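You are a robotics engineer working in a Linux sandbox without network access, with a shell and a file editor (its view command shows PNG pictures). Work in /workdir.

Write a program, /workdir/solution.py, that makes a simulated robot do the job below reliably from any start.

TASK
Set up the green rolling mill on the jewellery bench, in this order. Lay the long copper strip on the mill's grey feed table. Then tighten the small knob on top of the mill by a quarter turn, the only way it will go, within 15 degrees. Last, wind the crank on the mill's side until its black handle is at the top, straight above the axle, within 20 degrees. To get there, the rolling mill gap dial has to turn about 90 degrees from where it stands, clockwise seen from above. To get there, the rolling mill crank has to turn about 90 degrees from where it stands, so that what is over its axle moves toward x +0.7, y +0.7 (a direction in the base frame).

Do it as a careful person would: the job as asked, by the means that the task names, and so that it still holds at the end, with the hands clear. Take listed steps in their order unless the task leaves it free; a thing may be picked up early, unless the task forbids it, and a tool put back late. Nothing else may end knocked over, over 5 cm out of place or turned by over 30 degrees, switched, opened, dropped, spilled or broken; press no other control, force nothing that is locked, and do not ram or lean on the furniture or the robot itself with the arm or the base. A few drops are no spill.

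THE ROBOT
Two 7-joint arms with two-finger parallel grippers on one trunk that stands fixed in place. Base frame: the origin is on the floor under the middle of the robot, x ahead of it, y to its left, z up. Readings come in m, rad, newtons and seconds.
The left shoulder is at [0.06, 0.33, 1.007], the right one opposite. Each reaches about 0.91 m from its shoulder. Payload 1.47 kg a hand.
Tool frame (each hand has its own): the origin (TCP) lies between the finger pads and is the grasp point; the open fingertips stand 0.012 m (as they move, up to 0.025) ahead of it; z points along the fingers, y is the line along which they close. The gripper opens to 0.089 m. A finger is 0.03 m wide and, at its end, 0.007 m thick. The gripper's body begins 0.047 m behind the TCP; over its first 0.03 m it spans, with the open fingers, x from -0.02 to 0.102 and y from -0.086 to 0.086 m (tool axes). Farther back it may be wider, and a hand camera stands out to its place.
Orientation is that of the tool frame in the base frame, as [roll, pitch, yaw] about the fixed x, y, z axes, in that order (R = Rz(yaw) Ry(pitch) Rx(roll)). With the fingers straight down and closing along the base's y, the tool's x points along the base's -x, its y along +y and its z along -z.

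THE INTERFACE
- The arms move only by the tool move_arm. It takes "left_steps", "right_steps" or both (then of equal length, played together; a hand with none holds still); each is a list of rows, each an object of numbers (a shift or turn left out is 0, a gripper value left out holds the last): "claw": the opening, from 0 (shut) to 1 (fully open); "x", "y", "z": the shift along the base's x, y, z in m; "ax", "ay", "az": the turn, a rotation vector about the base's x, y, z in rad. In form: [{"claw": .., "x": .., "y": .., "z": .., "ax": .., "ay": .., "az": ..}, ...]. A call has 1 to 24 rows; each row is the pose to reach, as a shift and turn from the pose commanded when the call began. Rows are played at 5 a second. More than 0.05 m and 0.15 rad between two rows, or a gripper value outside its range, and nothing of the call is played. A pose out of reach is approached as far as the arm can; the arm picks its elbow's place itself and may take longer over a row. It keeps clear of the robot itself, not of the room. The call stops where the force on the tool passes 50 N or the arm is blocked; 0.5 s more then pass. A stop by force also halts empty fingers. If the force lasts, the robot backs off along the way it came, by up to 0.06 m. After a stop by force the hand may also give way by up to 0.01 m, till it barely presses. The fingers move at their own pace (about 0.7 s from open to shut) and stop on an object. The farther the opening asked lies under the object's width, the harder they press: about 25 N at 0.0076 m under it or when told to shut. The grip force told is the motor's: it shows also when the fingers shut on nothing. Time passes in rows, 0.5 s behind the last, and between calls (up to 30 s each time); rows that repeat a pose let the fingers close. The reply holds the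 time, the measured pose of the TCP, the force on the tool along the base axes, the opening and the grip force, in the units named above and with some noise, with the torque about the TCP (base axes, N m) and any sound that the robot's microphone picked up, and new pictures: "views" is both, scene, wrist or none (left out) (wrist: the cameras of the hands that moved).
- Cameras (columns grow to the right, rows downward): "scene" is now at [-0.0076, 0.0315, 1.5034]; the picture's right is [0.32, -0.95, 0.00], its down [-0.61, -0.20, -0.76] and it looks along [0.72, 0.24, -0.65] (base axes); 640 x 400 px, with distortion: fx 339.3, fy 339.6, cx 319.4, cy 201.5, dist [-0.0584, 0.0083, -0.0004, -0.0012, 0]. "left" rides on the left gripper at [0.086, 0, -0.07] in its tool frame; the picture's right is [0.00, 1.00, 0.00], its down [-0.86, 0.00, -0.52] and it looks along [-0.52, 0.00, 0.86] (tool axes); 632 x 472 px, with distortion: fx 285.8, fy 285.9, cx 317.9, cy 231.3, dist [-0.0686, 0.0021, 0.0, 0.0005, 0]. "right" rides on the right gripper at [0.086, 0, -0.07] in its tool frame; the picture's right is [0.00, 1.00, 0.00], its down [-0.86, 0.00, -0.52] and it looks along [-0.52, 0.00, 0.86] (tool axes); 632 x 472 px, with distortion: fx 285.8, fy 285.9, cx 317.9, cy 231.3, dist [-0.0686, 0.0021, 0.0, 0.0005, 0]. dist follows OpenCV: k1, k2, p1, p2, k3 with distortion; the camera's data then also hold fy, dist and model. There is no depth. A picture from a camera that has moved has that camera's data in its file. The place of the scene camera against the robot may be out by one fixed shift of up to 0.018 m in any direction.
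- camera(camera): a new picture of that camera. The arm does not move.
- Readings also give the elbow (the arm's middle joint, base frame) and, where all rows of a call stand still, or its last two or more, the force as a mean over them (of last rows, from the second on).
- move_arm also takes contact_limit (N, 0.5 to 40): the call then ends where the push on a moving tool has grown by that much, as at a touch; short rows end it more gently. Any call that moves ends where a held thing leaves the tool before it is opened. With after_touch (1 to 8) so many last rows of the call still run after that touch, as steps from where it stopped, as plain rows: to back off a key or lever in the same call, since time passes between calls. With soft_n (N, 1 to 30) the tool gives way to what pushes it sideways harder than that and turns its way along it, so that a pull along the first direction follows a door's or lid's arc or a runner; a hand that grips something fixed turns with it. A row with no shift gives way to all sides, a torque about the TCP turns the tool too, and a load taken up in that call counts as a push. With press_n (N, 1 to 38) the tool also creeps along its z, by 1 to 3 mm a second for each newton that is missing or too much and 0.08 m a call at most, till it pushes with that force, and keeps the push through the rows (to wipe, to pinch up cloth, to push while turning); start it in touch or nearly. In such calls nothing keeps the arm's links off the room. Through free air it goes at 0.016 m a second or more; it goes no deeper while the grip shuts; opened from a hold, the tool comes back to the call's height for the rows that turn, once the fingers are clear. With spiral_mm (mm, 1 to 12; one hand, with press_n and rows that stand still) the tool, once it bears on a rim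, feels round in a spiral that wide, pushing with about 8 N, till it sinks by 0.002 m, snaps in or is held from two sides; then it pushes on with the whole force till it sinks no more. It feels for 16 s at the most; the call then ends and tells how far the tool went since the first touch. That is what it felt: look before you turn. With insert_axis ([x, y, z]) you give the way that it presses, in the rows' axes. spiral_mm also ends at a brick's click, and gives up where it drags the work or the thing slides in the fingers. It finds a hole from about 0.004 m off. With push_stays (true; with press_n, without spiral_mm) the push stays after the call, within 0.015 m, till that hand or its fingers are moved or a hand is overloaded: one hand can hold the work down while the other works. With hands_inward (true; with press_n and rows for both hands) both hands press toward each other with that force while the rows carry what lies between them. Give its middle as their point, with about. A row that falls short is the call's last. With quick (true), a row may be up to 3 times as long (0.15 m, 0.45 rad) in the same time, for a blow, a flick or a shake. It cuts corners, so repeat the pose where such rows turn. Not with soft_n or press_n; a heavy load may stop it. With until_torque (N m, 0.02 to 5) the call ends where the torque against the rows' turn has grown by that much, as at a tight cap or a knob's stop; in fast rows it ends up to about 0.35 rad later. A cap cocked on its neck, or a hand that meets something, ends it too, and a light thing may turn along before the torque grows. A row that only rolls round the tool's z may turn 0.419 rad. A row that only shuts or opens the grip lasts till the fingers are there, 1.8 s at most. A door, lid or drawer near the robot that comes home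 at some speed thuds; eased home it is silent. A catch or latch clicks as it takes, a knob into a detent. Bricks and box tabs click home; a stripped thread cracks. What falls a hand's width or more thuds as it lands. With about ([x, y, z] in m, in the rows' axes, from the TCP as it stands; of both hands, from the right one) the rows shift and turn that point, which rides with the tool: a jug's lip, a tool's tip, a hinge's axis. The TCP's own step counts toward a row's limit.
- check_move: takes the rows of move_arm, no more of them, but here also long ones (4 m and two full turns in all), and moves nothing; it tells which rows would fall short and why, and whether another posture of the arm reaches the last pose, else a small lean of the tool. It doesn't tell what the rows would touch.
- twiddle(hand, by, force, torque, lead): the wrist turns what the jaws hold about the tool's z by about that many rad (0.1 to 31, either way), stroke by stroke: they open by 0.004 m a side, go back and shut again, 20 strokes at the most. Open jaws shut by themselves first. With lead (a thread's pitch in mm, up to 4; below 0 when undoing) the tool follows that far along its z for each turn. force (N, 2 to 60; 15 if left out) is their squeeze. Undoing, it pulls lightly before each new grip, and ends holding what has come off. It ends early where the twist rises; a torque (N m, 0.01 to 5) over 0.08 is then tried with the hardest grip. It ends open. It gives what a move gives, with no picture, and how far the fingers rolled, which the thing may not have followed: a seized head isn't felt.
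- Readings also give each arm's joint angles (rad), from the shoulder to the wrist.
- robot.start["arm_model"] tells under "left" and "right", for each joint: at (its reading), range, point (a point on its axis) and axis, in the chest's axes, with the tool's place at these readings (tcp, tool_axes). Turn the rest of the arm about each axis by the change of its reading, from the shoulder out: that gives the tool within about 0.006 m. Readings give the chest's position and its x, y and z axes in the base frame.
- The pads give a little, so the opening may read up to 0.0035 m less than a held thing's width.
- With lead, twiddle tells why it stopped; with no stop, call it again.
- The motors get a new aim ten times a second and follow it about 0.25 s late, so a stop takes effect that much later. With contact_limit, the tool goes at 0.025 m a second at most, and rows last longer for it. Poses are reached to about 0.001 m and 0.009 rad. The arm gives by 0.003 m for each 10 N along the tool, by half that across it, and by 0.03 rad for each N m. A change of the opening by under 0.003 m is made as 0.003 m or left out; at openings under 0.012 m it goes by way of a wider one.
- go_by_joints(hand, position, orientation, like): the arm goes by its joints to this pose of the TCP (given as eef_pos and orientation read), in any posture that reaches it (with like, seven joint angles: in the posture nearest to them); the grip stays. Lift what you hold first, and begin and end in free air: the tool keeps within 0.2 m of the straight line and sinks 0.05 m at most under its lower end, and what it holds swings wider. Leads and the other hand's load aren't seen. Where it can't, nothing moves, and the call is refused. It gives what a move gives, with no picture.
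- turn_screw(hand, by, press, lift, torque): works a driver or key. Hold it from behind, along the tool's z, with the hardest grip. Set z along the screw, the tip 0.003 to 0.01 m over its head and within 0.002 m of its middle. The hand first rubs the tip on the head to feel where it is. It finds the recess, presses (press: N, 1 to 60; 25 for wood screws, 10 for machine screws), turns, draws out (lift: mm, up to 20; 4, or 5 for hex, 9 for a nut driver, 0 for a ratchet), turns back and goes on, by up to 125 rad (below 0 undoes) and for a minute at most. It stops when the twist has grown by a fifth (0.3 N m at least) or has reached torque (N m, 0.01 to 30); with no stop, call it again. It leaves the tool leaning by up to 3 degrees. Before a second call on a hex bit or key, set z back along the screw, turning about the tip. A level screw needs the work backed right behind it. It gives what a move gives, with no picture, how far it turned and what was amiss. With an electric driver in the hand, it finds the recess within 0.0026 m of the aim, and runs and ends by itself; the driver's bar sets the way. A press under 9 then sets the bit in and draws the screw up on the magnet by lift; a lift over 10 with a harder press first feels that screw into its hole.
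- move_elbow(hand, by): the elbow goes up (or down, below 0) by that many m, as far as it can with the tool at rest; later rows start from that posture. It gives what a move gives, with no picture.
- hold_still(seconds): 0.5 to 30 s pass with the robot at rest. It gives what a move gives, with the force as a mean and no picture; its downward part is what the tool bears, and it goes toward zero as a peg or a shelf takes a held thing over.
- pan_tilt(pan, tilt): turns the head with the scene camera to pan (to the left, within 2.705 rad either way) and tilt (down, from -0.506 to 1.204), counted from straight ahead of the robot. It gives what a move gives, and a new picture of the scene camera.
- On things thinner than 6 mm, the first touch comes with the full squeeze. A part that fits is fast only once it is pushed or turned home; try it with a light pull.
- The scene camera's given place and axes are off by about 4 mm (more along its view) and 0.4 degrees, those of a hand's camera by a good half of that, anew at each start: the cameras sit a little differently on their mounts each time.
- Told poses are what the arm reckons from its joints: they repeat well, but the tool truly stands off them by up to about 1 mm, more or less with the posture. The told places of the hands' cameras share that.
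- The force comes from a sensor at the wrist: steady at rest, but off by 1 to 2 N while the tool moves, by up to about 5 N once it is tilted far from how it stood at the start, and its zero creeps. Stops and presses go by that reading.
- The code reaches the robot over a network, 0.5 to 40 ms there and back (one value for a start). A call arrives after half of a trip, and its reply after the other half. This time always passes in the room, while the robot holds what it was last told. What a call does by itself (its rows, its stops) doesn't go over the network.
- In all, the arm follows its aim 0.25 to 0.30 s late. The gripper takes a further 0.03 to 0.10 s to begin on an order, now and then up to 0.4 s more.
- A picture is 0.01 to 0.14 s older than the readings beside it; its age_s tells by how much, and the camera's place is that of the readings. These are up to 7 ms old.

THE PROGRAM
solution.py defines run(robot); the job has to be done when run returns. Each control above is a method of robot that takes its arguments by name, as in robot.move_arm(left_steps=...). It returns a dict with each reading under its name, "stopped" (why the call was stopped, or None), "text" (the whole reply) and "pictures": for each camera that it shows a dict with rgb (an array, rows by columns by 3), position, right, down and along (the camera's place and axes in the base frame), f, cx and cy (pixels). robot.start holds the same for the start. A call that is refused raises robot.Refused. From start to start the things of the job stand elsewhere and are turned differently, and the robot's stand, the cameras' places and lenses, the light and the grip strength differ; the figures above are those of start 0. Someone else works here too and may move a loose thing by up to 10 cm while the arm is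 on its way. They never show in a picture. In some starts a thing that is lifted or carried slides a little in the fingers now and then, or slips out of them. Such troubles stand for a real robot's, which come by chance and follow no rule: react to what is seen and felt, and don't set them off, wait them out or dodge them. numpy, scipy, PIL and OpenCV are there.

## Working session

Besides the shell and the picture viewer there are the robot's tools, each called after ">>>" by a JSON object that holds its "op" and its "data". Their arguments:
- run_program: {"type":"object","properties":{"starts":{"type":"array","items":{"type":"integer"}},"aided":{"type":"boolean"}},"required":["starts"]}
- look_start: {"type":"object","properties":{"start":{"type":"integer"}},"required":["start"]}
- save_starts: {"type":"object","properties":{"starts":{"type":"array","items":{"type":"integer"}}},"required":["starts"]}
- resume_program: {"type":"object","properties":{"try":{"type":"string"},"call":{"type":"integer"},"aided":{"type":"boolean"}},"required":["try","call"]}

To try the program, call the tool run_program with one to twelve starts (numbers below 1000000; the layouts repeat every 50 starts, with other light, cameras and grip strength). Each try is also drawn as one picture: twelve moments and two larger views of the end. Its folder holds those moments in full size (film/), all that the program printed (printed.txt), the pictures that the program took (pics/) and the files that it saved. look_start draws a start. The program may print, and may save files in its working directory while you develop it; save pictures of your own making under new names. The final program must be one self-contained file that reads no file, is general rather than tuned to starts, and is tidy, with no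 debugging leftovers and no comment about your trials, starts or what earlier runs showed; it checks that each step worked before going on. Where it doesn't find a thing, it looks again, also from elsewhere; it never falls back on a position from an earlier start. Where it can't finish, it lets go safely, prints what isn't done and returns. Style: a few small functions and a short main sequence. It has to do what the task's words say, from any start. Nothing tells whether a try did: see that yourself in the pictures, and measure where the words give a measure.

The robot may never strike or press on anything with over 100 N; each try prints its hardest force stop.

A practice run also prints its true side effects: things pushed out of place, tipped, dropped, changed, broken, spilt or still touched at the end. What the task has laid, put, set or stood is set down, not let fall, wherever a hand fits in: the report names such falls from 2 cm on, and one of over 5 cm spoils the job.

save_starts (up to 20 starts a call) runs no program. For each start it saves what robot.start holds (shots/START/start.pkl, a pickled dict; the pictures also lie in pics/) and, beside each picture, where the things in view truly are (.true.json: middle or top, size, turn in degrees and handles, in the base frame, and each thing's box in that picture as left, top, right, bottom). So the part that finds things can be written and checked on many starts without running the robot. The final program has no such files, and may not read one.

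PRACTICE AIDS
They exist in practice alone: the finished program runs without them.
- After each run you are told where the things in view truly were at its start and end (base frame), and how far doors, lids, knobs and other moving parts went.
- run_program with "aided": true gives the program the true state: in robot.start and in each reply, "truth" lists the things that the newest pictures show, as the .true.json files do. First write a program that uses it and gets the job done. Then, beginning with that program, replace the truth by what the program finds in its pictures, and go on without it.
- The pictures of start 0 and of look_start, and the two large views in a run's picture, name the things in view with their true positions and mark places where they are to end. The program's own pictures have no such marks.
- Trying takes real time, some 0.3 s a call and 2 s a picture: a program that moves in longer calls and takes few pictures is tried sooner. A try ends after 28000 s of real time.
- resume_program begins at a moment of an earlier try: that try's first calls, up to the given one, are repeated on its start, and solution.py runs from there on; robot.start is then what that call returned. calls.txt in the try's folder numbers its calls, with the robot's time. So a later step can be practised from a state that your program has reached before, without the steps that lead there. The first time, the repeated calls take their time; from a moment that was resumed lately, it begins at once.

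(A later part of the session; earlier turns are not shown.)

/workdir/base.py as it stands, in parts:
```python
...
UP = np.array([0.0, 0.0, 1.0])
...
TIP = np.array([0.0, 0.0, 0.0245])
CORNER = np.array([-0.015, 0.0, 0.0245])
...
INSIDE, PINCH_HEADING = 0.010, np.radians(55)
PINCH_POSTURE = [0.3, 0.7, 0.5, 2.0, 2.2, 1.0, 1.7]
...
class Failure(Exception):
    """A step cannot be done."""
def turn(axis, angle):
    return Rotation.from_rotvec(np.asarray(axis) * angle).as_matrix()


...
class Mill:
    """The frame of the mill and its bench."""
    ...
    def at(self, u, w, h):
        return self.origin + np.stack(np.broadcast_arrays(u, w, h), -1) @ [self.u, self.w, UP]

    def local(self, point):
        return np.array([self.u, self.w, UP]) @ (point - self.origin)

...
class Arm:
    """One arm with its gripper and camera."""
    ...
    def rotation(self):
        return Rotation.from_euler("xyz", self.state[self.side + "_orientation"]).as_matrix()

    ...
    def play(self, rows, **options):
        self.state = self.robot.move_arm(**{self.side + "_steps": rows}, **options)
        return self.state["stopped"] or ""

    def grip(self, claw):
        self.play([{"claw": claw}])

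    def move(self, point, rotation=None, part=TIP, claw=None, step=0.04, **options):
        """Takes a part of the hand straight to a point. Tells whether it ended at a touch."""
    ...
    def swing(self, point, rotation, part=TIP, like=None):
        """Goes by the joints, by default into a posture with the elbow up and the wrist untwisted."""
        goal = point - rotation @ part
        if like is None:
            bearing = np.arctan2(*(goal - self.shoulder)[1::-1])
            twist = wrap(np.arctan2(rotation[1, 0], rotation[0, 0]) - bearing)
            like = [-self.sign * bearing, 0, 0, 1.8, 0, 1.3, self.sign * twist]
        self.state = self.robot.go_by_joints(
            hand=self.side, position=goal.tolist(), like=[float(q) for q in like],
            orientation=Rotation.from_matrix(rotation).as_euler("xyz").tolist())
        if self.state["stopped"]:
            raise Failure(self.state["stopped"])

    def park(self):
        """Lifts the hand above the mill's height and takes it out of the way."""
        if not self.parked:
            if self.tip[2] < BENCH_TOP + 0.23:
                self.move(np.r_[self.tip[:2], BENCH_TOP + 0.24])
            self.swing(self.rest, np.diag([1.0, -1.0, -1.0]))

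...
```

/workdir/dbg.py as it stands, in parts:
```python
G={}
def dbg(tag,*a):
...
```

>>> {"op": "resume_program", "data": {"try": "023_start31", "call": 41}}

```text
start 31: the program ran to its end; ended at 2330 s after 1920 calls; force stops 2, the hardest at 50 N; side effects: none; picture: runs/027_start31/film.png
truly, at the start (base frame, m): copper strip middle [0.304, 0.621, 0.861], turned -117.0 degrees; rolling mill feed table top [0.611, 0.229, 0.945], turned -45.0 degrees; rolling mill gap dial middle [0.658, 0.276, 1.047], turned to 0.0 degrees (shut 0.0, open 210.0); rolling mill crank middle [0.733, 0.157, 0.922], turned to 90.0 degrees (shut 0.0, open 360.0)
truly, at the end (base frame, m): copper strip middle [0.309, 0.557, 0.861], turned -22.0 degrees; rolling mill feed table top [0.611, 0.229, 0.945], turned -45.0 degrees; rolling mill gap dial middle [0.658, 0.276, 1.047], turned to 0.0 degrees (shut 0.0, open 210.0); rolling mill crank middle [0.733, 0.157, 0.922], turned to 90.0 degrees (shut 0.0, open 360.0); brass blank middle [0.446, 0.629, 0.861], turned 45.0 degrees; steel bench block middle [0.382, 0.707, 0.875], turned -45.0 degrees; nylon jaw pliers middle [0.428, 0.449, 0.865], turned 57.0 degrees; resin pendant middle [0.481, 0.566, 0.863], turned -45.0 degrees; nylon jaw pliers jaw middle [0.441, 0.425, 0.865], turned to 0.0 degrees (shut 0.0, open 24.0); wire drawer middle [0.289, 0.713, 0.736], slid to 0.0 (shut 0.0, open 0.332); resin pendant middle [0.523, 0.523, 0.863], turned -45.0 degrees; rouge bar middle [0.283, 0.848, 0.872], turned 55.0 degrees; chasing hammer middle [0.127, 0.802, 0.873], turned 133.0 degrees; copper offcut middle [0.587, 0.403, 0.861], turned 54.0 degrees; buffing motor switch middle [0.38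, 0.889, 0.89], slid to -0.0 (shut 0.0, open 0.002); copper offcut middle [0.647, 0.421, 0.861], turned 51.0 degrees
truly, parts that move: rolling mill gap dial turns from 0 (shut) to 210 (open) degrees: 0 at the start, 0 to 0 on the way, 0 at the end; rolling mill crank turns from 0 (shut) to 360 (open) degrees: 90 at the start, 90 to 90 on the way, 90 at the end; nylon jaw pliers jaw turns from 0 (shut) to 24 (open) degrees: 0 at the start, 0 to 0 on the way, 0 at the end; wire drawer slides from 0 (shut) to 332 (open) mm: 0 at the start, 0 to 0 on the way, 0 at the end; bangle drawer slides from 0 (shut) to 332 (open) mm: 0 at the start, 0 to 0 on the way, 0 at the end; lower mill roller turns from 0 (shut) to 360 (open) degrees: -30 at the start, -30 to -30 on the way, -30 at the end; resin lamp short cure button slides from 0 (shut) to 2 (open) mm: -0 at the start, -0 to -0 on the way, -0 at the end; thread tension dial turns from 0 (shut) to 180 (open) degrees: 90 at the start, 90 to 90 on the way, 90 at the end
371 slide stopped in row 2 (left hand): the force  stops so far: 2, the hardest at 50 N stopped  [442.6 -31.8  -0.7]
```

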